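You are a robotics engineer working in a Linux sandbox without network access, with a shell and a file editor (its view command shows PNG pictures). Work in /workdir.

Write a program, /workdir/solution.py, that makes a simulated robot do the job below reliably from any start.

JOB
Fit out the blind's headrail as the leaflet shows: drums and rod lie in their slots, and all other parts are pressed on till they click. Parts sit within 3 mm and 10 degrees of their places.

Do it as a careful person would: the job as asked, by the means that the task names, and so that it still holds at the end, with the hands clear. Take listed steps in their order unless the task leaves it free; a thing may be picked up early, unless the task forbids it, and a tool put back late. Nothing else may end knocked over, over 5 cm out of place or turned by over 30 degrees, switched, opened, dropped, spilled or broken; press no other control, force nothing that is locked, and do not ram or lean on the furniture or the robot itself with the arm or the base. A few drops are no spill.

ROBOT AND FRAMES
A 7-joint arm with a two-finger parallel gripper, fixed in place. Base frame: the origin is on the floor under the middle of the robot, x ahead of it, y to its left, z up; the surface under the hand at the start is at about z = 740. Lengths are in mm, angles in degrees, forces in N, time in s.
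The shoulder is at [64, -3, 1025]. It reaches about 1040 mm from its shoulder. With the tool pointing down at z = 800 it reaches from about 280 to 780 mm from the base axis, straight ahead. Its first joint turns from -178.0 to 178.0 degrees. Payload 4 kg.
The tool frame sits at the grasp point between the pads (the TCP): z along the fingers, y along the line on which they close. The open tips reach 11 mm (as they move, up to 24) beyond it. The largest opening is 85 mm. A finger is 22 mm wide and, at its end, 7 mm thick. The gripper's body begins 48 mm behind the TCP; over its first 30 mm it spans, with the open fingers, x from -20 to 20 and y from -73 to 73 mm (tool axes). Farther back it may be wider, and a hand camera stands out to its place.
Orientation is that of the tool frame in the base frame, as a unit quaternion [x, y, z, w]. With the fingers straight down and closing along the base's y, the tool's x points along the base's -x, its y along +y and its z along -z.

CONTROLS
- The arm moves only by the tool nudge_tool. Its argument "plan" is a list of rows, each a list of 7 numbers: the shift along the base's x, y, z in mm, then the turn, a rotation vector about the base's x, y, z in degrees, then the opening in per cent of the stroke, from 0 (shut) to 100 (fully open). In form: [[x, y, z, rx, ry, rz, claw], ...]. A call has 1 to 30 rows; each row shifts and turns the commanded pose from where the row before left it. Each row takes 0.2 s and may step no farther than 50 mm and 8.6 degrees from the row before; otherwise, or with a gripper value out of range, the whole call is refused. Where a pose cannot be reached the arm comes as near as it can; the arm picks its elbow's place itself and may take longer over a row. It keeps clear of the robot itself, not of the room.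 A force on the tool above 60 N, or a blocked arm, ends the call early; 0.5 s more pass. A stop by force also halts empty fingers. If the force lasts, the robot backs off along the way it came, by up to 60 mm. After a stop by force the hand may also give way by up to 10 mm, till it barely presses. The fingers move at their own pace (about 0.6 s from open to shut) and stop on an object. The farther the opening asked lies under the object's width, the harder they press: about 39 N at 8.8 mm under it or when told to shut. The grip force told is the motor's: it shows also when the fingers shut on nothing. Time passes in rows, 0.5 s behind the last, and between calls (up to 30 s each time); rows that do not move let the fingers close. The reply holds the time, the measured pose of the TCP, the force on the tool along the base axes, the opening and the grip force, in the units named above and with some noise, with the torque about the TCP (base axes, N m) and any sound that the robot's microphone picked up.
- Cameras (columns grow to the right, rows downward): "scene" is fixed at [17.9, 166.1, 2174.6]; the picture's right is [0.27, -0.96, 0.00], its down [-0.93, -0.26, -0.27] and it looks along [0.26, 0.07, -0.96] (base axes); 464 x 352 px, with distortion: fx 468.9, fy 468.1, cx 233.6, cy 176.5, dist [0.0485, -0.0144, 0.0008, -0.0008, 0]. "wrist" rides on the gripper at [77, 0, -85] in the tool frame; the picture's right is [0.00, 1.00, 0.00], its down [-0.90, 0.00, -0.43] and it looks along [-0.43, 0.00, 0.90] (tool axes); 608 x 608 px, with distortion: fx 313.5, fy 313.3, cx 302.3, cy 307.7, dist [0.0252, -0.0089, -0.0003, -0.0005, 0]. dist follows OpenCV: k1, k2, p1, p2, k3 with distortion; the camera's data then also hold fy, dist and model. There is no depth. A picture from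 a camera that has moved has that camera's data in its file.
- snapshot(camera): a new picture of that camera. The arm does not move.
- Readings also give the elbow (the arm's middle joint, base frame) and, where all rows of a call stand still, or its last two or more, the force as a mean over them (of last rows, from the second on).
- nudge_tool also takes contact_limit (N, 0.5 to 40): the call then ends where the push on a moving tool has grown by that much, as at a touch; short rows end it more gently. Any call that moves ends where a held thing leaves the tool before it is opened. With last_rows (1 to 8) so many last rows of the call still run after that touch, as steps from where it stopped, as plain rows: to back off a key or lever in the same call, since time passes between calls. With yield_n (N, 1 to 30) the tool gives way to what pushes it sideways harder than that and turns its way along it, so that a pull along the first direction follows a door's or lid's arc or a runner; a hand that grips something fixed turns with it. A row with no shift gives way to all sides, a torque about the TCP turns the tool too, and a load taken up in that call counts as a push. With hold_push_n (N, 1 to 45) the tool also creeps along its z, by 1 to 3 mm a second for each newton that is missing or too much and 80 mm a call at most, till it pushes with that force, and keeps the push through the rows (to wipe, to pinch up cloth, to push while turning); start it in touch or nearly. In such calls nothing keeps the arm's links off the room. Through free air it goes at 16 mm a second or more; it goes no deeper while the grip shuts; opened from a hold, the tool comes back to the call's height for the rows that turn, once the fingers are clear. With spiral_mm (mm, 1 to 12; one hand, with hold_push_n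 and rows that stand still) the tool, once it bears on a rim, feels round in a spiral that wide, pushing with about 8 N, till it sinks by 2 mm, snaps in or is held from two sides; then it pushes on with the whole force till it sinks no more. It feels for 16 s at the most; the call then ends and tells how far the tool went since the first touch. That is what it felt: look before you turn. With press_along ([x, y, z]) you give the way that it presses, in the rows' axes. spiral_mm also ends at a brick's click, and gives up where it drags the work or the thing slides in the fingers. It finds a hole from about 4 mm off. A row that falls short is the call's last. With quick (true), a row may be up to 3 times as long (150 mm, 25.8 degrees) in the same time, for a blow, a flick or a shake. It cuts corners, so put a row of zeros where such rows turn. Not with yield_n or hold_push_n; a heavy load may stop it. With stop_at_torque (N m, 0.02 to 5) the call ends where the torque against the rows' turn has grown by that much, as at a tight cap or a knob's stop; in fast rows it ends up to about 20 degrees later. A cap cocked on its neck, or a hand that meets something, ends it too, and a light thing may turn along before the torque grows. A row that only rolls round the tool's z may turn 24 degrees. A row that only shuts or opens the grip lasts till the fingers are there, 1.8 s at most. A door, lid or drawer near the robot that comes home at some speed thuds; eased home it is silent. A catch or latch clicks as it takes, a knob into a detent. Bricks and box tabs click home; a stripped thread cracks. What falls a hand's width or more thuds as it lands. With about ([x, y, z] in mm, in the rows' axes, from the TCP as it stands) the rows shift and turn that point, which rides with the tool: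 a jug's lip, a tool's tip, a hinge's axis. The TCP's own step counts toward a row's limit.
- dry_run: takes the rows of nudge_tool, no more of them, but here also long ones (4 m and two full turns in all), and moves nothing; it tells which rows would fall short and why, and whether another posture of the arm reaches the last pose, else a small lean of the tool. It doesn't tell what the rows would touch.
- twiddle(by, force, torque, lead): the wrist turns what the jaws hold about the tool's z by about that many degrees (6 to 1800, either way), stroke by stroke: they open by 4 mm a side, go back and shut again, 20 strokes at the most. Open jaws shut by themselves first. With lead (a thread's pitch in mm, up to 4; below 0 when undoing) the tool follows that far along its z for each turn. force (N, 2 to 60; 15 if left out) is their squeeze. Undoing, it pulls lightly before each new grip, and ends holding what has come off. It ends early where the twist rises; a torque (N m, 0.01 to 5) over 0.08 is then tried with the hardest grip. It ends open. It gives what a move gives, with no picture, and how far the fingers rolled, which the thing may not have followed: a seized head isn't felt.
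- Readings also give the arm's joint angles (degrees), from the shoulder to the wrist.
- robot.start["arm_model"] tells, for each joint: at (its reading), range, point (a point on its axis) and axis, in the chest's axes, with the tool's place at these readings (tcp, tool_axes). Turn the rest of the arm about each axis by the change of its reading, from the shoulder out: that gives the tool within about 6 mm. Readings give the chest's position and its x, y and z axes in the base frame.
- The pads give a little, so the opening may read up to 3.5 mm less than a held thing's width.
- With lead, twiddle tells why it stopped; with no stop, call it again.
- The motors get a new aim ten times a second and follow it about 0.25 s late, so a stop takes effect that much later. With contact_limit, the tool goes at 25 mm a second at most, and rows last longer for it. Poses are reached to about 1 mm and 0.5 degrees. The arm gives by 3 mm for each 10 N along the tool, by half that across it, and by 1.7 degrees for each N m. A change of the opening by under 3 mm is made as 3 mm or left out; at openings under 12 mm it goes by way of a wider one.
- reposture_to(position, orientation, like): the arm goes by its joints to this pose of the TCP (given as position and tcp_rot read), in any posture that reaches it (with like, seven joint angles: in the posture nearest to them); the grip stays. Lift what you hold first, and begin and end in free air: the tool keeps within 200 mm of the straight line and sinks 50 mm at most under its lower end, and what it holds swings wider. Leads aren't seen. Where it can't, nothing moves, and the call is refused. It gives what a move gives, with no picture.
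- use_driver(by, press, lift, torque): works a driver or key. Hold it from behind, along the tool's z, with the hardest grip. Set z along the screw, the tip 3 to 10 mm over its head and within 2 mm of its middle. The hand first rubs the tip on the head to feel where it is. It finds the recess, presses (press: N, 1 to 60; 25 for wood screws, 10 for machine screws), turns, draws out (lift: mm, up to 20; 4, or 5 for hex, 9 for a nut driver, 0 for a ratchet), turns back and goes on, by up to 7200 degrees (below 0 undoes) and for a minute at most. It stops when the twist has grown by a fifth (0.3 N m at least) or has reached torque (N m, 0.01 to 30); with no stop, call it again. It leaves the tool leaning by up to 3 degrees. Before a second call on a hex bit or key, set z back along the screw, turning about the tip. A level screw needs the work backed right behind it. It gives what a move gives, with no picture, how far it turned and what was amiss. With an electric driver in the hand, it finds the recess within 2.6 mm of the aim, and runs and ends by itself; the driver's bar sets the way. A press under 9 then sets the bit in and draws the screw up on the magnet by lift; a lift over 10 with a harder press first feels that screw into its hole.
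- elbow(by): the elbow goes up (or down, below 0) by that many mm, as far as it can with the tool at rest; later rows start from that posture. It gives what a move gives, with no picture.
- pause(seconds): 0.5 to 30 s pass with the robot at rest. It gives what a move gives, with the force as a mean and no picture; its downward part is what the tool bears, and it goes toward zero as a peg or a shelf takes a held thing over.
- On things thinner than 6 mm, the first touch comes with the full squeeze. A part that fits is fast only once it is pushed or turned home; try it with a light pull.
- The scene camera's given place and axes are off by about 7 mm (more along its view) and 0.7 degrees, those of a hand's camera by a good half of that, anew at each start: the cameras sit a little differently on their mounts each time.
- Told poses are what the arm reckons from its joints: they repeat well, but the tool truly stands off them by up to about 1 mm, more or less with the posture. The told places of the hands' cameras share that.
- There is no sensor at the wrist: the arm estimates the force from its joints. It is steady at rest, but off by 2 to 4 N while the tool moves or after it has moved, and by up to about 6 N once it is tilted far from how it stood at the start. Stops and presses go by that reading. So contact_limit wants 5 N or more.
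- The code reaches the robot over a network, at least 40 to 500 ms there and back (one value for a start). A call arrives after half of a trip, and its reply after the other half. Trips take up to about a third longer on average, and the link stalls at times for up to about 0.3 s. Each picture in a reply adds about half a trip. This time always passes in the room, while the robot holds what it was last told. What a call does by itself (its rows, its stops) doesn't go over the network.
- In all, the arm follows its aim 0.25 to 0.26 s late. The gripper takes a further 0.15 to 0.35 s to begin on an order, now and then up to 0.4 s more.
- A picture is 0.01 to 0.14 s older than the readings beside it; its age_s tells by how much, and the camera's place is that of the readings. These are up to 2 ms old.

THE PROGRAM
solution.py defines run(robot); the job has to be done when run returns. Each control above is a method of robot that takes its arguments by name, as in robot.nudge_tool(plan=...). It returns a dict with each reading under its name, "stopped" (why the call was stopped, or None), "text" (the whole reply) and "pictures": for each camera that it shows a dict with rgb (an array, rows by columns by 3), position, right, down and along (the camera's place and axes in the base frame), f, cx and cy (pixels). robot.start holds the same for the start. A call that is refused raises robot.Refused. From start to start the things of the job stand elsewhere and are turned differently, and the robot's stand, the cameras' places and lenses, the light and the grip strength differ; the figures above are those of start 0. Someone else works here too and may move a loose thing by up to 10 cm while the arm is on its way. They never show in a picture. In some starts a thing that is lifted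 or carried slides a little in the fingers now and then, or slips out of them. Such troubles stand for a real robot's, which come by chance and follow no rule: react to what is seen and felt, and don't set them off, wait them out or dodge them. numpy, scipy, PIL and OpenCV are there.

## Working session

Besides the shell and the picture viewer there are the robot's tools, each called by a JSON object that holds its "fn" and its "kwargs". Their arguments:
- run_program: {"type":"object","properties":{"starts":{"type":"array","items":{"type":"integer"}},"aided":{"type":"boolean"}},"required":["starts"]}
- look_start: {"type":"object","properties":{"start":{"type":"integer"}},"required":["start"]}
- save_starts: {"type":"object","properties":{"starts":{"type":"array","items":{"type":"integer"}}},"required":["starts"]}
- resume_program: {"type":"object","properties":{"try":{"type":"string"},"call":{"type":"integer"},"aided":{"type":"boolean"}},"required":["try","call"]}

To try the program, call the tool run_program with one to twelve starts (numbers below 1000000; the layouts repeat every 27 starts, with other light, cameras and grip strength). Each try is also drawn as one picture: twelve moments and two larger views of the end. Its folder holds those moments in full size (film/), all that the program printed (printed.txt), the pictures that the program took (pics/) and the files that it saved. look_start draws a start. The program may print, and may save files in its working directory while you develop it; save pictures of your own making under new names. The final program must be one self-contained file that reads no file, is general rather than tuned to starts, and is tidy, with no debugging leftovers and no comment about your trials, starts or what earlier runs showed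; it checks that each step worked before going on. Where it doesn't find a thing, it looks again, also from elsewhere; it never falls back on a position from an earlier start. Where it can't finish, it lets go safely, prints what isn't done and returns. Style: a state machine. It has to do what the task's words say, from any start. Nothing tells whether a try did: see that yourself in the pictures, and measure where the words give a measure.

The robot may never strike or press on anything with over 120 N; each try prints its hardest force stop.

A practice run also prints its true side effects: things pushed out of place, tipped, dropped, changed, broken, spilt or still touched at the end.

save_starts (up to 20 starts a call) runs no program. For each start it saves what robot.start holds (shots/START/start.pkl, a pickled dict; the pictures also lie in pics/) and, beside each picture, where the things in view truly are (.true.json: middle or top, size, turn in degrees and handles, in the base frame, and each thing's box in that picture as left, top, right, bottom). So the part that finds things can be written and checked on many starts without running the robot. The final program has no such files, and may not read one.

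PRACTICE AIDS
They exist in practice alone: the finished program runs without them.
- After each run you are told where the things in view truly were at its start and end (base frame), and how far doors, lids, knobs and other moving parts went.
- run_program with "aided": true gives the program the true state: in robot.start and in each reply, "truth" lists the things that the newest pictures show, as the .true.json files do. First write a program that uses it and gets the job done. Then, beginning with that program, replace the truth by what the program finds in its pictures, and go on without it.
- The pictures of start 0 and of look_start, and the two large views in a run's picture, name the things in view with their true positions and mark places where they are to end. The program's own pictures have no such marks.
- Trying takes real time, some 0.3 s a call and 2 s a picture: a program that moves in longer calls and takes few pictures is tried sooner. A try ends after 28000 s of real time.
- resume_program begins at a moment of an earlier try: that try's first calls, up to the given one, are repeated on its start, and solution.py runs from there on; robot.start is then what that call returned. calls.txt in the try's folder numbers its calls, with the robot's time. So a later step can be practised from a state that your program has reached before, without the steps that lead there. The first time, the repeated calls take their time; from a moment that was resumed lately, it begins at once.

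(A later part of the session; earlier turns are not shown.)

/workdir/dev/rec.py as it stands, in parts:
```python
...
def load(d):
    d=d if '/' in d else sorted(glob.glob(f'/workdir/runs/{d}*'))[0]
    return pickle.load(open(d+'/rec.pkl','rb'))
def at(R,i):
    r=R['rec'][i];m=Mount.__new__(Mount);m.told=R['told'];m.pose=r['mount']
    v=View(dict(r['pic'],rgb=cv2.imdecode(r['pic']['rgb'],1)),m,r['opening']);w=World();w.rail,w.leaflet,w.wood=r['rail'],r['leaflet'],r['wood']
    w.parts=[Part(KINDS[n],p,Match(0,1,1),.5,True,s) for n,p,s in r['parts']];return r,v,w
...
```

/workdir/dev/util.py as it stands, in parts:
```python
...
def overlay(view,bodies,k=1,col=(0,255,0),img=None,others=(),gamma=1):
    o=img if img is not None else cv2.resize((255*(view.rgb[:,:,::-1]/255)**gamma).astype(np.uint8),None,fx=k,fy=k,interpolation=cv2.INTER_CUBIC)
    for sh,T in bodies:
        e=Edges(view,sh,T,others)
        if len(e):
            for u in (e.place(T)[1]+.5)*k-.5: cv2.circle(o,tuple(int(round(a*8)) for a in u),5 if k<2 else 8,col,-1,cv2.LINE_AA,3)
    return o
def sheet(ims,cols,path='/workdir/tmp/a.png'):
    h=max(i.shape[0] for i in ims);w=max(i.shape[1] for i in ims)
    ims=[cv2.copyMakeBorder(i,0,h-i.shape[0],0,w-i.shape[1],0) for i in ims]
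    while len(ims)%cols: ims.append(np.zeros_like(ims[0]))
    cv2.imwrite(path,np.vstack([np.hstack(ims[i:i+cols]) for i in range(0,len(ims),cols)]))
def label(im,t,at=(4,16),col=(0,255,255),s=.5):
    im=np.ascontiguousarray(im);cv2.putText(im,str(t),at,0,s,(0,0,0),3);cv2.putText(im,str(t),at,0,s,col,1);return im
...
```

```bash
cd /workdir; cat src/70_job.py
```

```text
# ------------------------------------------------------------------------------ state machine

class State(enum.Enum):
    """Each state is a method of Job, which returns the next state or raises Trouble."""
    FIND_RAIL = 'find_rail'
    SURVEY = 'survey'
    CHOOSE = 'choose'
    SEARCH = 'search'
    EXAMINE = 'examine'
    APPROACH = 'approach'
    GRASP = 'grasp'
    CARRY = 'carry'
    SET_DOWN = 'set_down'
    DRAG = 'drag'
    LINE_UP = 'line_up'
    INSERT = 'insert'
    VERIFY = 'verify'
    RECOVER = 'recover'
    INSPECT = 'inspect'
    GIVE_UP = 'give_up'
    PARK = 'park'
    DONE = 'done'


class Job:
    TROUBLES_PER_SEAT = 14
    DITHER = ((0, 0), (-0.8, 0), (0.8, 0), (-1.6, 0), (0, 1), (0, -1), (1.6, 0),
              (-0.9, 1), (-0.9, -1), (-2.4, 0))      # along the tool's x and y

    def __init__(self, robot):
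        self.arm, self.world = Arm(robot), World()
        self.pilot, self.planner = Pilot(self.arm, self.world), Planner(self.world, self.arm.kinematics)
        pictures = robot.start['pictures']
        self.views = [View(pictures['scene']), View(pictures['wrist'], self.arm.mount, self.arm.opening)]
        self.kind = self.seat = self.part = self.plan = self.goal = self.width = self.spill = self.offsets = None
        self.held = None            # the pose in the tool's frame of the part in the hand
        self.sure = True            # whether that pose can be trusted
        self.troubles = collections.Counter()       # for each seat
        self.bad_spots = []         # where parts lay that gave trouble
        self.empty_spots = []       # where the part in question was looked for in vain
        self.clicks = 0             # how many had been heard before the part went in

    def run(self):
        state = State.FIND_RAIL
        while state is not State.DONE:
            try:
                state = getattr(self, state.value)()
            except (Trouble, self.arm.robot.Refused) as trouble:
                print(f'{self.kind.name if self.kind else "start"}: {trouble}')
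                self.troubles[self.seat] += 1
                self.bad_spots += [self.part.middle] if self.part else []
                state = State.RECOVER if self.tries < self.TROUBLES_PER_SEAT else State.GIVE_UP

    @property
    def tries(self):
        return self.troubles[self.seat]

    @property
    def load(self):
        """Points on the part in the hand."""
        return apply(self.held, self.kind.shape.skin(6)) if self.held is not None else Pilot.NOTHING

    @property
    def swaying_load(self):
        return np.vstack([apply(turn(Y * tilt), self.load) for tilt in (-8, 8)])

    # ---- getting to know the table

    def find_rail(self):
        world, (scene, first) = self.world, self.views[:2]
        locate_pads([first])
        world.rail = search_rail(self.views)
        if world.rail is None:
            heading = turn(Z * (0, 45, -45, 90, -90)[self.tries % 5])
            self.views += filter(None, [self.pilot.look_at(apply(heading, [550, 0, TABLE]), 550)])
            raise Trouble('the rail is not in sight')
        view = self.pilot.look_at(apply(world.rail, [0, 60, 0]), 500, leans=(15, 0, 30))
        if view is None:
            raise Trouble('there is no view of the rail')
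        yaws = [world.rail @ turn(Z * yaw) for yaw in span(-2.4, 2.4, 0.4)]
        rail = seek([first, view], RAIL, yaws, grid(span(-40, 40, 2.5), span(-40, 40, 2.5), [0]))
        world.rail, support = calibrate([first, view], rail)
        if support.mean() < 0.4:
            self.views.append(view)
            raise Trouble('what was taken for the rail is something else')
        leaflet = search_leaflet([scene, first, view], world.rail @ shift(0, 285, 0), 450, 165, 45, 10)
        world.leaflet = search_leaflet([view], leaflet, 30, 30, 5, 2)
        self.views = [view, first]
        return State.SURVEY

    def survey(self):
        world, views = self.world, []
        for x, y, side in ((-420, -150, 0), (-140, -150, 90), (140, -150, -90), (420, -150, 0),
                           (420, 150, 0), (140, 110, 0), (-140, 110, 0), (-420, 150, 0)):
            turns = sorted((0, 40, -40, 90, -90), key=lambda yaw: abs(yaw - side))
            views += filter(None, [self.pilot.look_at(apply(world.rail, [x, y, 0]), 330, turns=turns)])
        world.rail, _ = calibrate(self.views + views, world.rail)
        world.learn_wood(self.views + views)
        world.locate_rod(self.views[:1] + views)
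        for view in views:
            world.observe(view)
        return State.CHOOSE

    def choose(self):
        if not self.world.open_seats():
            return State.INSPECT
        (self.kind, self.seat), self.part = self.world.open_seats()[0], None
        parts = self.world.loose(self.kind)
        if not parts or self.world.missing(self.kind) and self.tries < 8:
            return State.SEARCH
        place = apply(self.world.rail, self.seat)
        self.part = min(parts, key=lambda part: (
            not self.world.on_rail(part.middle), sum(norm(part.middle - spot) < 20 for spot in self.bad_spots),
            part.match.edges < 0.55, turns_left(part.up), norm(part.middle - place)))
        return State.APPROACH if self.part.examined else State.EXAMINE

    def search(self):
        """Look all over the table, and then into the rail, for missing parts of the kind that is next."""
        world, kind, side = self.world, self.kind, (0, 90, -90)[self.tries % 3]
        spots, distance = grid(span(-540, 540, 220), span(-200, 340, 180), [0]), 300
        if kind is ROD:
            spots, distance = grid((0, -150, 150), (100, -100), [0]), 480
        spots = apply(world.rail, spots)
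        while len(spots) and world.missing(kind):
            nearest = norm(spots - self.arm.pose[:3, 3], axis=1).argmin()
            turns = sorted((0, 40, -40, 90, -90), key=lambda yaw: abs(yaw - side))
            self.take_in(self.pilot.look_at(spots[nearest], distance, turns=turns))
            spots = np.delete(spots, nearest, axis=0)
        for x in (-200, 0, 200):
            self.search_rail(apply(world.rail, [x, 0, 0]))
        if world.missing(kind):
            raise Trouble('one is not to be seen')
        return State.CHOOSE

    def take_in(self, view):
        if view and self.kind is ROD:
            self.world.locate_rod([view])
        elif view:
            self.world.observe(view)

    def search_rail(self, spot):
        if self.kind is not ROD and self.world.missing(self.kind) and self.world.on_rail(spot):
            view = self.look_along_rail(np.r_[spot[:2], TABLE + RAIL_FLOOR], 240, (0, 15, -15))
            if view:
                self.world.suspect(view, self.kind, spot, self.empty_spots)

    def look_along_rail(self, target, distance, leans):
        """A view in which the rail's walls hide nothing between them, or None."""
        way = self.world.rail[:3, 0] * np.sign(self.world.rail[:3, 0] @ self.arm.pose[:3, 0])
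        return self.pilot.look_at(target, distance, turns=(0, 180), leans=leans, way=way)

    def examine(self):
        """Take a close look at the chosen part from two sides, to tell how it lies."""
        world, part = self.world, self.part
        if part.kind is ROD:
            ends = apply(part.pose, [-190 * X, 190 * X])
            views = [self.pilot.look_at(part.middle, 420, leans=(35, 20)),
                     *(self.pilot.look_at(end, 210) for end in ends)]
            part = world.locate_rod([view for view in views if view])
            if part is None or part.match.edges < 0.5:
                raise Trouble('it is not where it was seen')
            part.examined = True
            return State.CHOOSE
        turns, views = np.roll((0, 90, -90, 40, -40), -self.tries).tolist(), []
        for leans in ((-15, 0, -30, 15), (30, 45, 15, 0)):
            view = self.look_along_rail(part.middle, 185, leans[self.tries % 2:][:1]) if world.on_rail(part.middle) else None
            views += filter(None, [view or self.pilot.look_at(part.middle, 185, turns=turns, leans=leans)])
        if not views or not world.study(part, views):
            self.empty_spots.append(part.middle)
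            for view in views:
                world.observe(view)
            raise Trouble('it does not lie where it was seen')
        return State.CHOOSE

    # ---- taking a part

    def approach(self):
        """Choose a grip, go over the part, and see that it still lies as planned."""
        arm, world, part = self.arm, self.world, self.part
        for self.plan in itertools.islice(self.planner.plans(part, self.seat), 6):
            tool = part.pose @ self.plan.grip.tool
            arm.set_fingers(self.plan.grip.width + self.plan.room.slack)
            if self.pilot.travel(self.pilot.over(tool), self.plan.path):
                break
        else:
            return State.DRAG
        before = part.pose
        world.observe(arm.look())
        if part not in world.parts or norm(difference(before, part.pose) * [1, 1, 1, 0.5, 0.5, 0.5]) > 5:
            raise Trouble('it has moved')
        if not Site(world, part, part.pose).admits(self.plan.grip, replace(LEAST_ROOM, slack=self.plan.room.slack)):
            raise Trouble('something is in the way')
        return State.GRASP

    def grasp(self):
        arm, part, grip = self.arm, self.part, self.plan.grip
        tool = part.pose @ grip.tool
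        arm.align(tool)
        arm.move(self.pilot.over(tool, clearance=6, floor=TABLE), pace=12)
        arm.move(tool, pace=4, contact_limit=10)
        if norm(difference(arm.pose, tool)[:3]) > 2:
            part.examined = False
            raise Trouble('the fingers met something on their way down')
        arm.set_fingers(0)
        if not -3 < arm.opening - grip.width < 3 if grip.flat else arm.opening < 4:
            arm.set_fingers(grip.width + self.plan.room.slack)
            part.examined = False
            raise Trouble('the fingers did not shut on it as planned')
        error = difference(np.eye(4), inv(arm.pose) @ tool)
        self.width, self.held = arm.opening, twist(error * [1, 0, 1, 0, 1, 0]) @ inv(grip.tool)
        self.sure, self.offsets = not part.rough, itertools.cycle(self.DITHER)
        self.world.parts.remove(part)
        arm.step(3, pace=1.5)
        arm.move(shift(self.planner.sidestep(part), 3) @ arm.aim, pace=2)
        self.pilot.rise(self.swaying_load)
        self.check_hold()
        return State.CARRY

    def check_hold(self):
        if self.arm.stopped:
            self.arm.run([np.zeros(6)] * 4)
        if self.arm.opening < min(0.5 * self.width, 3.5):
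            self.spill, self.held = apply(self.arm.pose @ self.held, self.kind.shape.centre), None
            raise Trouble('it slipped out of the fingers')

    def track(self):
        """See whether the part has slid in the fingers. Returns the view. Small changes are left
        out, since the part showed better on the table than it does between the pads."""
        self.check_hold()
        view = self.arm.look()
        evidence = self.world.evidence(view)
        seen = evidence.held_part(Part(self.kind, view.tool @ self.held), self.world.near(view.eye))
        middle = self.held @ shift(self.kind.shape.centre)
        change = difference(np.eye(4), inv(view.tool @ middle) @ seen.pose @ shift(self.kind.shape.centre))
        if self.kind is ROD:        # its ends are out of sight
            change *= [0, 1, 1, 0, 0, 1]
        if seen.match.edges > 0.45 and (norm(change[:3]) > 1.7 or norm(change[3:]) > 4):
            self.held = middle @ twist(change) @ shift(-self.kind.shape.centre)
        self.sure &= seen.match.edges > self.kind.least_edges - 0.03 * self.tries
        return view

    def grip_as_it_is(self):
        return Grip(inv(self.held), self.width, 0, self.plan.grip.flat)

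    def plan_holds(self):
        return (self.sure or not self.plan.seat) and self.planner.still_suits(self.plan, self.grip_as_it_is())

    def carry(self):
        """Take the part over its target. If the grip no longer suits that, choose another."""
        for attempt in range(4):
            tool = self.plan.target @ inv(self.held)
            arrived = self.pilot.travel(self.pilot.over(tool, self.swaying_load), [tool], self.swaying_load)
            self.check_hold()
            if not arrived:
                raise Trouble('the hand cannot get to where it is to go')
            view = self.track()
            self.world.observe(view, [(self.kind.shape, view.tool @ self.held)])
            if not self.plan_holds() and (self.plan.seat or attempt < 2):
                self.troubles[self.seat] += bool(self.plan.seat)
                self.plan_set_down()
            elif norm(difference(tool, self.plan.target @ inv(self.held))[3:]) < 15:
                return State.LINE_UP if self.plan.seat else State.SET_DOWN
        raise Trouble('it keeps moving in the fingers')

    def plan_set_down(self):
        self.plan = self.planner.set_down(Part(self.kind, self.arm.pose @ self.held), self.grip_as_it_is())
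        if self.plan is None:
            raise Trouble('there is no place to set it down')

    def let_go(self, slack):
        """Open the fingers and go up. The part stays where it is."""
        self.check_hold()
        self.part = Part(self.kind, self.arm.pose @ self.held, self.part.match)
        self.world.parts.append(self.part)
        self.held = None
        self.arm.set_fingers(self.width + slack)
        self.arm.step(10, pace=4)
        self.pilot.rise()

    def set_down(self):
        arm, target = self.arm, self.plan.target
        tool = target @ inv(self.held)
        arm.align(tool)
        if arm.move(raised(tool, 6), pace=5, contact_limit=9):
            arm.move(raised(tool, -1.5), pace=1.5, contact_limit=6)
        if arm.pose[2, 3] - tool[2, 3] > (15 if self.sure else 45):
            raise Trouble('it touched down too early')
        self.let_go(ROOMS[0].slack)
        self.part.pose = shift((self.part.middle - apply(target, self.kind.shape.centre)) * [1, 1, 0]) @ target
        self.world.observe(arm.look())
        return State.CHOOSE

    def drag(self):
        """Draw a part that the fingers cannot get round into the open, with their tips on its top."""
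        arm, part = self.arm, self.part
        arm.set_fingers(0)
        for tool, way in itertools.islice(self.planner.drags(part), 4):
            if self.pilot.travel(self.pilot.over(tool), [tool, shift(way) @ tool]):
                if arm.move(raised(tool, 8), pace=8, contact_limit=9):
                    arm.move(raised(tool, -4), pace=1.5, contact_limit=6)
                    arm.step(-1.5)
                    arm.move(shift(way) @ arm.aim, pace=4, contact_limit=20)
                    part.pose = shift(way) @ part.pose
                break
        part.examined = False
        raise Trouble('the hand cannot get round it')

    # ---- fitting it

    def rail_as_seen(self, view, held=()):
        """The rail's pose, fitted to its nearest edges, which makes up for the arm's small errors."""
        others = [*self.world.bodies()[3:], *held]
        return fit([view], RAIL, self.world.rail, (1, 1, 0.5, 0.05, 0.05, 0.1), self.world.rail, others,
                   (4, 3, 2, 1.5), 260)[0]

    def line_up(self):
        """Bring the part just over its seat, by sight."""
        arm, world = self.arm, self.world
        seat = inv(world.rail) @ self.plan.target
        self.goal = self.plan.target @ inv(self.held)
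        for _ in range(3):
            arm.align(self.goal)
            arm.move(self.pilot.over(self.goal, self.load, 7, TABLE), pace=5, rest=1, contact_limit=10)
            view = self.track()
            if not self.plan_holds():
                raise Trouble('it has moved in the fingers')
            self.goal = self.rail_as_seen(view, [(self.kind.shape, view.tool @ self.held)]) @ seat @ inv(self.held)
            if norm(difference(arm.pose, self.goal)[[0, 1, 3, 4, 5]]) < 1.5:
                break
        return State.INSERT

    def insert(self):
        """Lower the part into its seat. Where it catches, try a little aside."""
        arm, axes = self.arm, frame(np.zeros(3), Z, self.goal[:3, 0])[:3, :2]
        self.clicks, idle, held = arm.clicks, arm.force[2], self.held
        for offset in itertools.islice(self.offsets, len(self.DITHER)):
            goal = shift(axes @ offset) @ self.goal
            arm.align(goal)
            if self.lower(goal) and (not self.kind.pressed or self.press(idle)):
                self.let_go(RAIL_ROOMS[0].slack)
                return State.VERIFY
            arm.step(5, pace=2.5)
            self.track()
            if self.held is not held:
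                raise Trouble('it has moved in the fingers')
        self.sure &= self.kind is not ROD       # it may have slid along itself
        raise Trouble('it does not go in')

    def lower(self, goal):
        """Go down until the part touches something. Tells whether it is as good as home."""
        arm = self.arm
        if arm.aim[2, 3] < goal[2, 3] + 16 or arm.move(raised(goal, 14), pace=3, contact_limit=8):
            arm.move(raised(goal, -1), pace=1.5, contact_limit=7)
        self.check_hold()
        return arm.pose[2, 3] - goal[2, 3] < 4.5

    def press(self, idle):
        """Press down bit by bit until it clicks, then ease off. Tells whether the part is fast."""
        arm, top, pushed = self.arm, self.arm.pose[2, 3], 0
        while arm.clicks == self.clicks and arm.force[2] - idle < 38 and pushed < 24 and not (pushed and arm.stopped):
            arm.run([[0, 0, -1, 0, 0, 0]] * 2 + [np.zeros(6)] * 2)
            pushed += 2
        if pushed:
            arm.run([[0, 0, (pushed - top + arm.pose[2, 3]) / 2, 0, 0, 0]] * 2 + [np.zeros(6)] * 2)
        return arm.clicks > self.clicks or not arm.step(8, pace=1.5, contact_limit=8)

    def verify(self):
        """See that the part lies in its seat. A click vouches for one that is hard to see."""
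        part, target = self.part, self.plan.target
        if part.kind is ROD:
            self.check_rod(part, target)
        elif not self.lies_at(part, target, self.arm.look()) and self.arm.clicks == self.clicks:
            raise Trouble('it does not lie in its seat')
        part.pose, part.seat, self.empty_spots = target, self.seat, []
        return State.CHOOSE

    def lies_at(self, part, target, view):
        shape, world = part.kind.shape, self.world
        expected = self.rail_as_seen(view) @ inv(world.rail) @ target
        seen, support = fit([view], shape, expected, (1.5, 1.5, 1.5, 3, 3, 3), target, world.near(part.middle, part), (4, 3, 2, 1.5))
        off = norm(apply(seen, shape.corners) - apply(expected, shape.corners), axis=1).max()
        return off < 4.5 and support.sum() > 0.45 * len(support) + 5

    def check_rod(self, rod, target):
        """The rod hardly shows in the rail, so its seat is compared with the other ways that it
        could lie: with one end up on the cord lock, on the lock's roller, or on the tilt gear."""
        views = [self.pilot.look_at(end, 170, leans=(25, 35, 15)) for end in apply(target, [-180 * X, 180 * X])]
        if None in views:
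            raise Trouble('there is no view of it in its seat')
        seat, others = self.world.rail @ shift(self.seat), self.world.near(rod.middle, rod)
        poses = [seat @ shift(along, 0, (left + right) / 2) @ turn(Y * np.degrees((left - right) / 434))
                 for along, left, right in ((0, 0, 0), (5, 0, 11.5), (10, 0, 24), (-8, 26, -2))]
        scores = [fit(views, ROD.shape, pose, (2, 0.5, 1.5, 0.01, 0.2, 0.1), seat, others, (3, 2, 2, 1.5))[1].mean()
                  for pose in poses]
        if scores[0] < max(scores) - 0.05:
            rod.pose, rod.examined, rod.rough = poses[np.argmax(scores)], True, True
            raise Trouble('it does not lie in its slots')

    # ---- when something has gone wrong, and at the end

    def recover(self):
        if self.world.leaflet is None:
            return State.FIND_RAIL
        if self.held is not None:
            self.check_hold()
        self.pilot.rise(self.swaying_load)
        if self.held is not None:
            self.track()
            if self.plan is None or self.tries % 3 == 0 or not self.plan.seat:
                self.plan_set_down()
            return State.CARRY
        if self.spill is not None:
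            spill, self.spill = self.spill, None
            self.take_in(self.pilot.look_at(np.r_[spill[:2], TABLE], 480 if self.kind is ROD else 280))
            self.search_rail(spill)
        return State.CHOOSE

    def inspect(self):
        for x in (-200, 0, 200):
            self.pilot.look_at(apply(self.world.rail, [x, 0, 40]), 200)
        return State.PARK

    def give_up(self):
        """Leave what the hand holds on the table, or else on whatever is under it."""
        print('Not done:', ', '.join(kind.name for kind, _ in self.world.open_seats()))
        if self.held is not None:
            try:
                self.pilot.rise(self.swaying_load)
                self.plan_set_down()
                self.carry()
                self.set_down()
            except Trouble:
                if self.held is not None:
                    self.arm.step(TABLE - apply(self.arm.aim, self.load)[:, 2].min(), pace=5, contact_limit=8)
                    self.arm.set_fingers(self.width + RAIL_ROOMS[0].slack)
        return State.PARK

    def park(self):
        self.pilot.rise()
        self.arm.step(60)
        return State.DONE


def run(robot):
    Job(robot).run()
```

```bash
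cd /workdir/dev; ls; cat build.py harness.py drops.py ed.py rec.py lg.sh tr.sh
```

```text
build.py
collect.py
drift.py
drops.py
ed.py
fit0.py
fit1.py
fit2.py
fit3.py
fit4.py
harness.py
lab.py
lab2.py
lg.sh
rec.py
settle.py
show.py
slides.sh
sol.py
t1.py
t10.py
t11.py
t12.py
t13.py
t14.py
t15.py
t16.py
t17.py
t18.py
t19.py
t2.py
t20.py
t21.py
t22.py
t23.py
t24.py
t25.py
t26.py
t27.py
t28.py
t29.py
t3.py
t30.py
t31.py
t32.py
t33.py
t34.py
t35.py
t36.py
t37.py
t38.py
t39.py
t4.py
t40.py
t5.py
t6.py
t7.py
t8.py
t9.py
tr.sh
tru.py
util.py
import glob,sys
extra=sys.argv[1:]
txt=''.join(open(f).read() for f in sorted(glob.glob('/workdir/src/[0-9]*.py')))
open('/workdir/dev/sol.py','w').write(txt.rstrip()+'\n')
open('/workdir/solution.py','w').write((txt+''.join('\n'+open(f).read() for f in extra)).rstrip()+'\n')


# ---- development harness
import pickle, time, builtins
np.set_printoptions(precision=2, suppress=True, linewidth=200)
_log = open('log.txt', 'w'); _rec = []; _job = [None]; _t = [0]
def print(*a):
    _log.write(' '.join(map(str, a)) + '\n'); _log.flush()
def _f(v): return '[' + ' '.join('%.1f' % x for x in v) + ']'
class _Robot:
    def __init__(s, r): s.r, s.start, s.Refused, s.n, s.pics = r, r.start, r.Refused, 0, 0
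    def call(s, name, k):
        s.n += 1
        try: r = getattr(s.r, name)(**k)
        except s.Refused as e: print('    REFUSED', name, e, _f(k.get('position', [])), _f(k.get('like', [])), 'from', _f(_job[0].arm.joints)); raise
        _t[0] = r.get('t', _t[0])
        if name == 'snapshot':
            j = _job[0]; w = j.world
            _rec.append(dict(pic=r['pictures'][k['camera']], truth=r.get('truth'), opening=j.arm.opening, mount=j.arm.mount.pose.copy(), state=j._state, rail=w.rail, leaflet=w.leaflet, wood=w.wood,
                             parts=[(p.kind.name, p.pose, p.seat) for p in w.parts], held=j.held, kind=j.kind and j.kind.name, seat=j.seat, n=s.n))
            print('    pic', len(_rec) - 1)
        else:
            what = _f(np.sum(k['plan'], 0)[:6]) + ' c%.0f' % k['plan'][-1][6] if name == 'nudge_tool' else name[:4]
            heard = [l for l in r['text'].split('\n') if 'heard' in l]
            print('    %d %s -> %s F%s o%.1f' % (s.n, what, _f(r['position']), _f(r.get('mean force', r['force'])), r['opening']), (r['stopped'] or '')[:90], *heard)
        return r
    def __getattr__(s, name): return lambda **k: s.call(name, k)
def _wrap(name):
    f = getattr(Job, name)
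    def g(self):
        self._state = name; t = time.process_time()
        print(name.upper(), 't=%.0f' % _t[0], self.kind.name if self.kind else '', self.seat or '')
        r = f(self)
        if name == 'approach':
            p = self.plan; T = self.part.pose @ p.grip.tool
            print('  plan', 'seat' if p.seat else 'table', 'axis', _f(p.grip.tool[:3, 1]), 'lean %.0f>%.0f' % (angle_between(T[:3, 2], -Z), angle_between((p.target @ p.grip.tool)[:3, 2], -Z)), 'tip', _f(apply(p.grip.tool, [0, 0, tip_depth(p.grip.width)])), 'w%.1f' % p.grip.width, 'slack', p.room.slack, 'flat' if p.grip.flat else 'PINCH', 'edges %.2f' % self.part.match.edges, 'path', len(p.path))
        if time.process_time() - t > 5: print('  cpu %.0f' % (time.process_time() - t))
        return r
    setattr(Job, name, g)
for _s in State:
    if hasattr(Job, _s.value): _wrap(_s.value)
_hp = Evidence.held_part
def _tr(self, part, *a, **k):
    p = _hp(self, part, *a, **k); T = inv(self.view.tool)
    print('  track', _f(difference(T @ part.pose, T @ p.pose)), 'edges %.2f colour %.2f' % (p.match.edges, p.match.colour)); return p
Evidence.held_part = _tr
_ras = Job.rail_as_seen
def _rs(self, *a, **k):
    r = _ras(self, *a, **k); S = shift(self.seat)
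    print('  rail', _f(difference(S, inv(self.world.rail) @ r @ S))); return r
Job.rail_as_seen = _rs
_fit = fit
def fit(views, shape, pose, spread, *a, **k):
    r = _fit(views, shape, pose, spread, *a, **k)
    if _job[0]._state in ('verify', 'inspect') and shape is not RAIL: print('  verify', _f(difference(pose, r[0])), 'support %.2f' % r[1].mean(), len(r[1]))
    return r
def run(robot):
    import traceback
    job = _job[0] = Job(_Robot(robot)); job._state = ''
    try: job.run()
    except Exception: print(traceback.format_exc()); builtins.print(traceback.format_exc()[-600:])
    finally:
        for r in _rec: r['pic'] = dict(r['pic'], rgb=cv2.imencode('.png', np.asarray(r['pic']['rgb'], np.uint8))[1])
        pickle.dump(dict(rec=_rec, told=job.arm.mount.told, start={k: v for k, v in robot.start.items() if k != 'pictures'}), open('rec.pkl', 'wb'))
        builtins.print('left', len(job.world.open_seats()), 'troubles', sum(job.troubles.values()), 'cpu %.0f' % time.process_time())
_study = World.study
def _st(self, part, views):
    ok = _study(self, part, views); p = self.parts[-1]
    print('  study', ok, *([p.kind.name, 'rough' * p.rough, 'at', _f(apply(inv(self.rail), p.middle)), 'up', _f(p.up), 'was', _f(part.up), 'moved %.1f' % norm(p.middle - part.middle), 'edges %.2f colour %.2f' % (p.match.edges, p.match.colour)] if ok else []))
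    return ok
World.study = _st
# ---- practice: let go of parts over the rail, to try the recovery
_dropped = set(); _lu = Job.line_up
def _drop(self):
    key = self.kind.name, self.seat
    rng = np.random.default_rng([int(abs(self.world.rail[0, 3]) * 0.2), len(self.world.open_seats())])
    if key not in _dropped and rng.random() < 0.5:
        _dropped.add(key)
        off = self.world.rail[:3, :2] @ (rng.uniform(-1, 1, 2) * [30, 12] * (rng.random() < 0.5))
        print('DROP', key, _f(off))
        self.arm.move(shift(off) @ self.arm.aim)
        self.arm.set_fingers(self.width + 5); self.arm.run([np.zeros(6)] * 3); self.arm.set_fingers(0); self.check_hold()
    return _lu(self)
Job.line_up = _drop
def sub(f,a,b):
    s=open(f).read(); assert s.count(a)==1,(f,a,s.count(a)); open(f,'w').write(s.replace(a,b))
def between(f,a,b,new):
    s=open(f).read(); assert s.count(a)==1,(f,a,s.count(a)); i=s.index(a); j=s.index(b,i); open(f,'w').write(s[:i]+new+s[j:])
H,SH,V,SC,P,HE,W,A,T,L,J=['/workdir/src/%s.py'%n for n in '00_head 10_shapes 20_view 30_scene 40_parts 45_heights 47_world 50_arm 55_pilot 60_planner 70_job'.split()]
from util import *
KINDS={k.name:k for k in ORDER}
def load(d):
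    d=d if '/' in d else sorted(glob.glob(f'/workdir/runs/{d}*'))[0]
    return pickle.load(open(d+'/rec.pkl','rb'))
def at(R,i):
    r=R['rec'][i];m=Mount.__new__(Mount);m.told=R['told'];m.pose=r['mount']
    v=View(dict(r['pic'],rgb=cv2.imdecode(r['pic']['rgb'],1)),m,r['opening']);w=World();w.rail,w.leaflet,w.wood=r['rail'],r['leaflet'],r['wood']
    w.parts=[Part(KINDS[n],p,Match(0,1,1),.5,True,s) for n,p,s in r['parts']];return r,v,w
def crop(im,u,h,k=1): 
    c=cv2.getRectSubPix(np.ascontiguousarray(im),(2*h,2*h),tuple(map(float,u)));return cv2.resize(c,None,fx=k,fy=k,interpolation=cv2.INTER_CUBIC) if k!=1 else c
#!/bin/bash
# brief log: no call lines except stops / sounds
f=$(ls -d /workdir/runs/$1*/log.txt | head -1)
awk '/^    [0-9]+ /{ if ($0 ~ /heard|stopped|left/ && $0 !~ /changed by as much/) print; next } /^    pic/{printf "[p%s]", $2; next} /^CHOOSE|cpu/{next} {print}' $f | cut -c1-${2:-170}
#!/bin/bash
# troubles only, with line numbers
for f in /workdir/runs/$1*/log.txt; do echo "== $f" | sed 's/.workdir.runs.//'; awk '/^    pic/{p=$2} /^[A-Z_]+ t=/{s=$1" "$2} /^[a-z]+( [a-z]+)?: |^Not done|Error/{k=$0; if (k==last) n++; else { if (n) print "   (x" n+1 ")"; n=0; print NR, "p" p, s, substr($0,1,110)}; last=k} END{if (n) print "   (x" n+1 ")"}' $f; done
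```

```bash
cd /workdir/dev; sed -i 's/Part(KINDS\[n\],p,Match(0,1,1),.5,True,s)/Part(KINDS[n],p,Match(0,1,1),.5,True,False,s)/' rec.py; cat show.py t33.py util.py; sed -n 862,884p ../runs/021_start119/log.txt | cut -c1-170; echo; sed -n 482,502p ../runs/021_start120/log.txt | cut -c1-170; echo; sed -n 338,358p ../runs/021_start121/log.txt | cut -c1-190
```

```text
# show.py run pic [pic...] : whole pictures with the model's bodies drawn in
from rec import *
R=load(sys.argv[1]);ims=[]
for i in map(int,sys.argv[2:]):
    r,v,w=at(R,i)
    b=[p.body for p in w.parts]
    im=overlay(v,b,others=w.bodies(),gamma=.8)
    if r['held'] is not None: im=overlay(v,[(KINDS[r['kind']].shape,v.tool@r['held'])],col=(255,0,255),img=im)
    ims.append(label(im,f"{i} {r['state']} {r['kind']}"))
sheet(ims,min(len(ims),3))
# t33.py run:pic ... crops round the held part (raw and with overlay after tracking)
from rec import *
ims=[]
for a in sys.argv[1:]:
    run,i=a.split(':');i=int(i);R=load(run);r,v,w=at(R,i)
    if r['held'] is None:
        k=KINDS[r['kind']];p=min([q for q in w.parts if q.kind is k],key=lambda q:norm(v.project(q.middle)-[304,260]));T=p.pose
    else: k=KINDS[r['kind']];T=v.tool@r['held']
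    u=v.project(apply(T,k.shape.centre));o=overlay(v,[(k.shape,T)],k=3,gamma=.8)
    raw=cv2.resize((255*(v.rgb[:,:,::-1]/255)**.8).astype(np.uint8),None,fx=3,fy=3,interpolation=cv2.INTER_CUBIC)
    ims.append(np.vstack([label(crop(raw,u*3,200),a+' '+r['state']),crop(o,u*3,200)]))
sheet(ims,min(len(ims),4))
import sys,json,pickle,glob,os,time
sys.path.insert(0,'/workdir/dev')
from sol import *
import sol
np.set_printoptions(precision=2,suppress=True,linewidth=160)
def loadpic(path):
    p=json.load(open(path.replace('.png','.json')));p['rgb']=cv2.imread(path)[:,:,::-1].copy();return p
def start(n): return pickle.load(open(f'/workdir/shots/{n}/start.pkl','rb'))
def tool0(s):
    m=s['arm_model'];T=np.eye(4);a=np.array(m['tool_axes']);return frame(np.add(m['tcp'],s['chest position']),a[2],a[0])
def overlay(view,bodies,k=1,col=(0,255,0),img=None,others=(),gamma=1):
    o=img if img is not None else cv2.resize((255*(view.rgb[:,:,::-1]/255)**gamma).astype(np.uint8),None,fx=k,fy=k,interpolation=cv2.INTER_CUBIC)
    for sh,T in bodies:
        e=Edges(view,sh,T,others)
        if len(e):
            for u in (e.place(T)[1]+.5)*k-.5: cv2.circle(o,tuple(int(round(a*8)) for a in u),5 if k<2 else 8,col,-1,cv2.LINE_AA,3)
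    return o
def sheet(ims,cols,path='/workdir/tmp/a.png'):
    h=max(i.shape[0] for i in ims);w=max(i.shape[1] for i in ims)
    ims=[cv2.copyMakeBorder(i,0,h-i.shape[0],0,w-i.shape[1],0) for i in ims]
    while len(ims)%cols: ims.append(np.zeros_like(ims[0]))
    cv2.imwrite(path,np.vstack([np.hstack(ims[i:i+cols]) for i in range(0,len(ims),cols)]))
def label(im,t,at=(4,16),col=(0,255,255),s=.5):
    im=np.ascontiguousarray(im);cv2.putText(im,str(t),at,0,s,(0,0,0),3);cv2.putText(im,str(t),at,0,s,col,1);return im
SETS=sorted(glob.glob('/workdir/runs/00[78]_start*'),key=lambda d:int(d.split('start')[1]))
def dataset(d):
    D=pickle.load(open(d+'/data.pkl','rb'));m=Mount.__new__(Mount);m.told=D['told'];m.pose=D['mount']
    D['views']=[View(p,m,o) for p,t,o in D['log']];D['truth']=[t for p,t,o in D['log']];D['n']=int(d.split('start')[1]);return D
def topdown(v,T,x0,x1,y0,y1,z,k=2):
    P=grid(np.arange(y1,y0,-1/k),np.arange(x0,x1,1/k),[z])[:,[1,0,2]].reshape(len(np.arange(y1,y0,-1/k)),-1,3)
    return read(np.ascontiguousarray(v.rgb[:,:,::-1]),v.project(apply(T,P)),cv2.INTER_CUBIC)
    628 [0.0 0.0 71.2 0.0 0.0 0.0] c0 -> [443.4 98.7 851.7] F[0.3 1.0 -0.8] o32.0 
CARRY t=1512 cord lock (223.5, 0, 18)
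    629 [151.2 -202.2 6.9 0.2 0.0 10.3] c0 -> [595.5 -103.1 858.7] F[-0.4 0.3 0.6] o32.0 
    pic 164
  track [-0.1 -0.1 0.1 0.1 -0.1 0.1] edges 0.71 colour 0.53
DROP ('cord lock', (223.5, 0, 18)) [9.4 13.4 0.0]
    631 [9.4 13.4 0.0 0.0 0.0 0.0] c0 -> [604.2 -90.3 858.8] F[-0.7 -0.7 0.8] o32.0 
    632 [0.0 0.0 0.0 0.0 0.0 0.0] c43 -> [604.2 -89.6 858.9] F[-0.3 0.6 0.7] o36.8 
    633 [0.0 0.0 0.0 0.0 0.0 0.0] c43 -> [604.2 -89.5 858.9] F[-0.3 0.6 0.9] o36.8 
    634 [0.0 0.0 0.0 0.0 0.0 0.0] c0 -> [604.2 -89.6 859.0] F[-0.7 1.1 1.0] o32.4 
LINE_UP t=1522 cord lock (223.5, 0, 18)
    635 [-9.6 -13.4 0.0 -0.3 -0.0 -0.0] c0 -> [598.4 -101.1 862.4] F[4.1 2.1 3.1] o32.4 
    636 [-1.3 -0.9 -21.8 0.0 0.2 -0.1] c0 -> [601.5 -103.0 859.0] F[-0.6 0.2 -0.1] o32.4 stopped in row 4: the force on the tool changed by as much as was asked; the comm
    637 [0.0 0.0 0.0 0.0 0.0 0.0] c0 -> [601.6 -102.9 859.0] F[-0.5 0.2 0.0] o32.4 
    pic 165
  track [10.1 0.5 20.5 -0.2 30.7 0.3] edges 0.35 colour 0.42
cord lock: it has moved in the fingers
RECOVER t=1526 cord lock (223.5, 0, 18)
    639 [0.0 0.0 0.0 0.0 0.0 0.0] c0 -> [601.6 -102.9 859.0] F[-0.5 0.3 -0.1] o32.4 
    pic 166
  track [8.5 0.4 22.1 -0.2 26.9 0.4] edges 0.34 colour 0.42
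CARRY t=1528 cord lock (223.5, 0, 18)
    641 [-6.5 -0.4 -0.5 0.4 1.1 -0.3] c0 -> [596.8 -103.1 861.8] F[3.7 2.0 2.9] o32.4 

CARRY t=820 cord lock (223.5, 0, 18)
    337 [269.2 -100.6 6.4 0.2 -0.0 -5.1] c0 -> [776.3 64.0 859.8] F[0.2 -0.1 -1.5] o32.0 
    pic 67
  track [-1.0 0.0 0.4 -0.2 -0.6 -0.0] edges 0.77 colour 0.62
DROP ('cord lock', (223.5, 0, 18)) [15.5 -3.7 0.0]
    339 [15.5 -3.7 0.0 0.0 0.0 0.0] c0 -> [791.1 61.2 859.8] F[1.1 0.3 -0.8] o32.0 
    340 [0.0 0.0 0.0 0.0 0.0 0.0] c43 -> [791.3 61.2 860.4] F[1.2 0.8 -0.1] o36.8 
    341 [0.0 0.0 0.0 0.0 0.0 0.0] c43 -> [791.3 61.2 860.2] F[1.3 0.8 -0.2] o36.8 
    342 [0.0 0.0 0.0 0.0 0.0 0.0] c0 -> [791.4 61.3 860.7] F[1.1 1.0 0.4] o31.7 
LINE_UP t=829 cord lock (223.5, 0, 18)
    343 [-15.8 3.8 0.0 -0.0 -0.2 -0.1] c0 -> [777.0 65.6 863.6] F[4.0 2.1 3.5] o32.0 
    344 [-0.5 -0.4 -20.8 0.0 0.1 -0.1] c0 -> [779.9 70.0 860.2] F[1.9 -0.2 1.0] o32.0 stopped in row 5: the force on the tool changed by as much as was asked; the command
    345 [0.0 0.0 0.0 0.0 0.0 0.0] c0 -> [780.1 70.1 860.1] F[1.7 -0.4 0.1] o32.0 
    pic 68
  track [-33.8 -0.0 13.0 -0.0 -46.5 0.1] edges 0.50 colour -0.47
cord lock: it has moved in the fingers
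RECOVER t=833 cord lock (223.5, 0, 18)
    347 [0.0 0.0 23.8 0.0 0.0 0.0] c0 -> [780.2 68.7 884.2] F[1.5 0.4 -0.4] o32.0 
    pic 69
  track [63.9 0.0 12.6 -0.6 91.2 0.1] edges 0.61 colour 0.19
CARRY t=835 cord lock (223.5, 0, 18)

    229 [-55.0 -48.7 -7.3 29.5 -33.2 0.2] c59 -> [405.8 238.1 840.8] F[0.6 1.5 -1.7] o50.1 
    pic 54
  study True drum cradle  at [-7.7 -89.6 15.9] up [-0.0 0.0 1.0] was [0.0 -0.0 1.0] moved 0.8 edges 0.73 colour 0.88
  cpu 5
CHOOSE t=626 drum cradle (0, 0, 18)
APPROACH t=626 drum cradle (0, 0, 18)
    231 [0.0 0.0 0.0 0.0 0.0 0.0] c59 -> [406.0 238.3 840.8] F[0.5 1.6 -1.8] o50.1 
    232 repo -> [412.0 237.0 887.2] F[0.9 1.5 0.5] o50.1 
    233 repo -> [407.9 305.8 834.4] F[0.5 0.1 -0.6] o50.1 
    pic 55
  plan seat axis [-1.0 -0.0 0.0] lean 0>0 tip [0.0 0.0 10.7] w34.0 slack 16 flat edges 0.67 path 5
GRASP t=640 drum cradle (0, 0, 18)
    235 [-0.2 -0.1 0.0 -0.0 -0.0 -0.3] c59 -> [407.9 305.7 834.5] F[0.5 0.1 -0.5] o50.1 
    236 [-0.2 -0.0 -37.9 -0.0 -0.0 0.0] c59 -> [407.3 305.7 795.9] F[0.7 1.4 1.6] o50.1 
    237 [0.0 -0.0 -22.9 -0.0 -0.1 0.0] c59 -> [407.6 306.0 773.4] F[2.3 -0.6 -0.1] o50.1 
    238 [0.0 0.0 0.0 0.0 0.0 0.0] c0 -> [407.2 305.7 774.1] F[2.1 1.2 -0.4] o0.0 
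    239 [0.0 0.0 0.0 0.0 0.0 0.0] c59 -> [407.2 305.7 774.1] F[2.1 1.7 -0.5] o50.1 
drum cradle: the fingers did not shut on it as planned
RECOVER t=650 drum cradle (0, 0, 18)
    240 [0.0 0.0 61.2 0.0 0.0 0.0] c59 -> [407.6 305.7 835.2] F[2.4 3.5 -0.5] o50.1 
CHOOSE t=652 drum cradle (0, 0, 18)
```

```bash
cd /workdir/dev; for s in 118 121; do grep -n "DROP" ../runs/021_start$s/log.txt | tail -2; ./lg.sh 021_start$s 120 | grep -A14 "DROP ('tilt rod" | cut -c1-200; done
```

```text
212:DROP ('drum cradle', (0, 0, 18)) [9.9 -12.7 -0.0]
735:DROP ('tilt rod', (-12.5, 0, 36.5)) [0.0 0.0 0.0]
DROP ('tilt rod', (-12.5, 0, 36.5)) [0.0 0.0 0.0]
tilt rod: it slipped out of the fingers
RECOVER t=1094 tilt rod (-12.5, 0, 36.5)
[p106]SEARCH t=1099 tilt rod (-12.5, 0, 36.5)
[p107][p108][p109][p110][p111][p112]tilt rod: one is not to be seen
RECOVER t=1125 tilt rod (-12.5, 0, 36.5)
SEARCH t=1127 tilt rod (-12.5, 0, 36.5)
[p113][p114][p115][p116][p117][p118]tilt rod: one is not to be seen
RECOVER t=1158 tilt rod (-12.5, 0, 36.5)
SEARCH t=1160 tilt rod (-12.5, 0, 36.5)
[p119][p120][p121][p122][p123][p124]tilt rod: one is not to be seen
RECOVER t=1180 tilt rod (-12.5, 0, 36.5)
SEARCH t=1182 tilt rod (-12.5, 0, 36.5)
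[p125][p126][p127][p128][p129][p130]tilt rod: one is not to be seen
RECOVER t=1205 tilt rod (-12.5, 0, 36.5)
283:DROP ('drum cradle', (0, 0, 18)) [9.9 -12.7 -0.0]
863:DROP ('tilt rod', (-12.5, 0, 36.5)) [0.0 0.0 0.0]
DROP ('tilt rod', (-12.5, 0, 36.5)) [0.0 0.0 0.0]
tilt rod: it slipped out of the fingers
RECOVER t=1403 tilt rod (-12.5, 0, 36.5)
[p122]SEARCH t=1408 tilt rod (-12.5, 0, 36.5)
[p123][p124][p125][p126][p127][p128]tilt rod: one is not to be seen
RECOVER t=1431 tilt rod (-12.5, 0, 36.5)
SEARCH t=1433 tilt rod (-12.5, 0, 36.5)
[p129][p130][p131][p132][p133][p134]tilt rod: one is not to be seen
RECOVER t=1459 tilt rod (-12.5, 0, 36.5)
SEARCH t=1461 tilt rod (-12.5, 0, 36.5)
[p135][p136][p137][p138][p139][p140]tilt rod: one is not to be seen
RECOVER t=1481 tilt rod (-12.5, 0, 36.5)
SEARCH t=1483 tilt rod (-12.5, 0, 36.5)
[p141][p142][p143][p144][p145][p146]tilt rod: one is not to be seen
RECOVER t=1503 tilt rod (-12.5, 0, 36.5)
```

```bash
cd /workdir/dev; cat > t41.py <<'E'
from rec import *
ims=[]
for run in sys.argv[1:]:
    R=load(run)
    for i,r in enumerate(R['rec']):
        if r['state']=='verify' and r['kind']=='tilt rod':
            r,v,w=at(R,i); ims.append(label(overlay(v,[],gamma=.8),f'{run} {i}'))
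sheet(ims[:4],2)
E
ls ../runs | tail -22 | tr '\n' ' '; python3 t41.py 019_start111 019_start115
```

```text
017_start2 017_start3 018_start1 018_start2 018_start3 018_start6 019_start109 019_start111 019_start112 019_start113 019_start114 019_start115 019_start116 019_start117 020_start118 020_start119 020_start120 020_start121 021_start118 021_start119 021_start120 021_start121 
```

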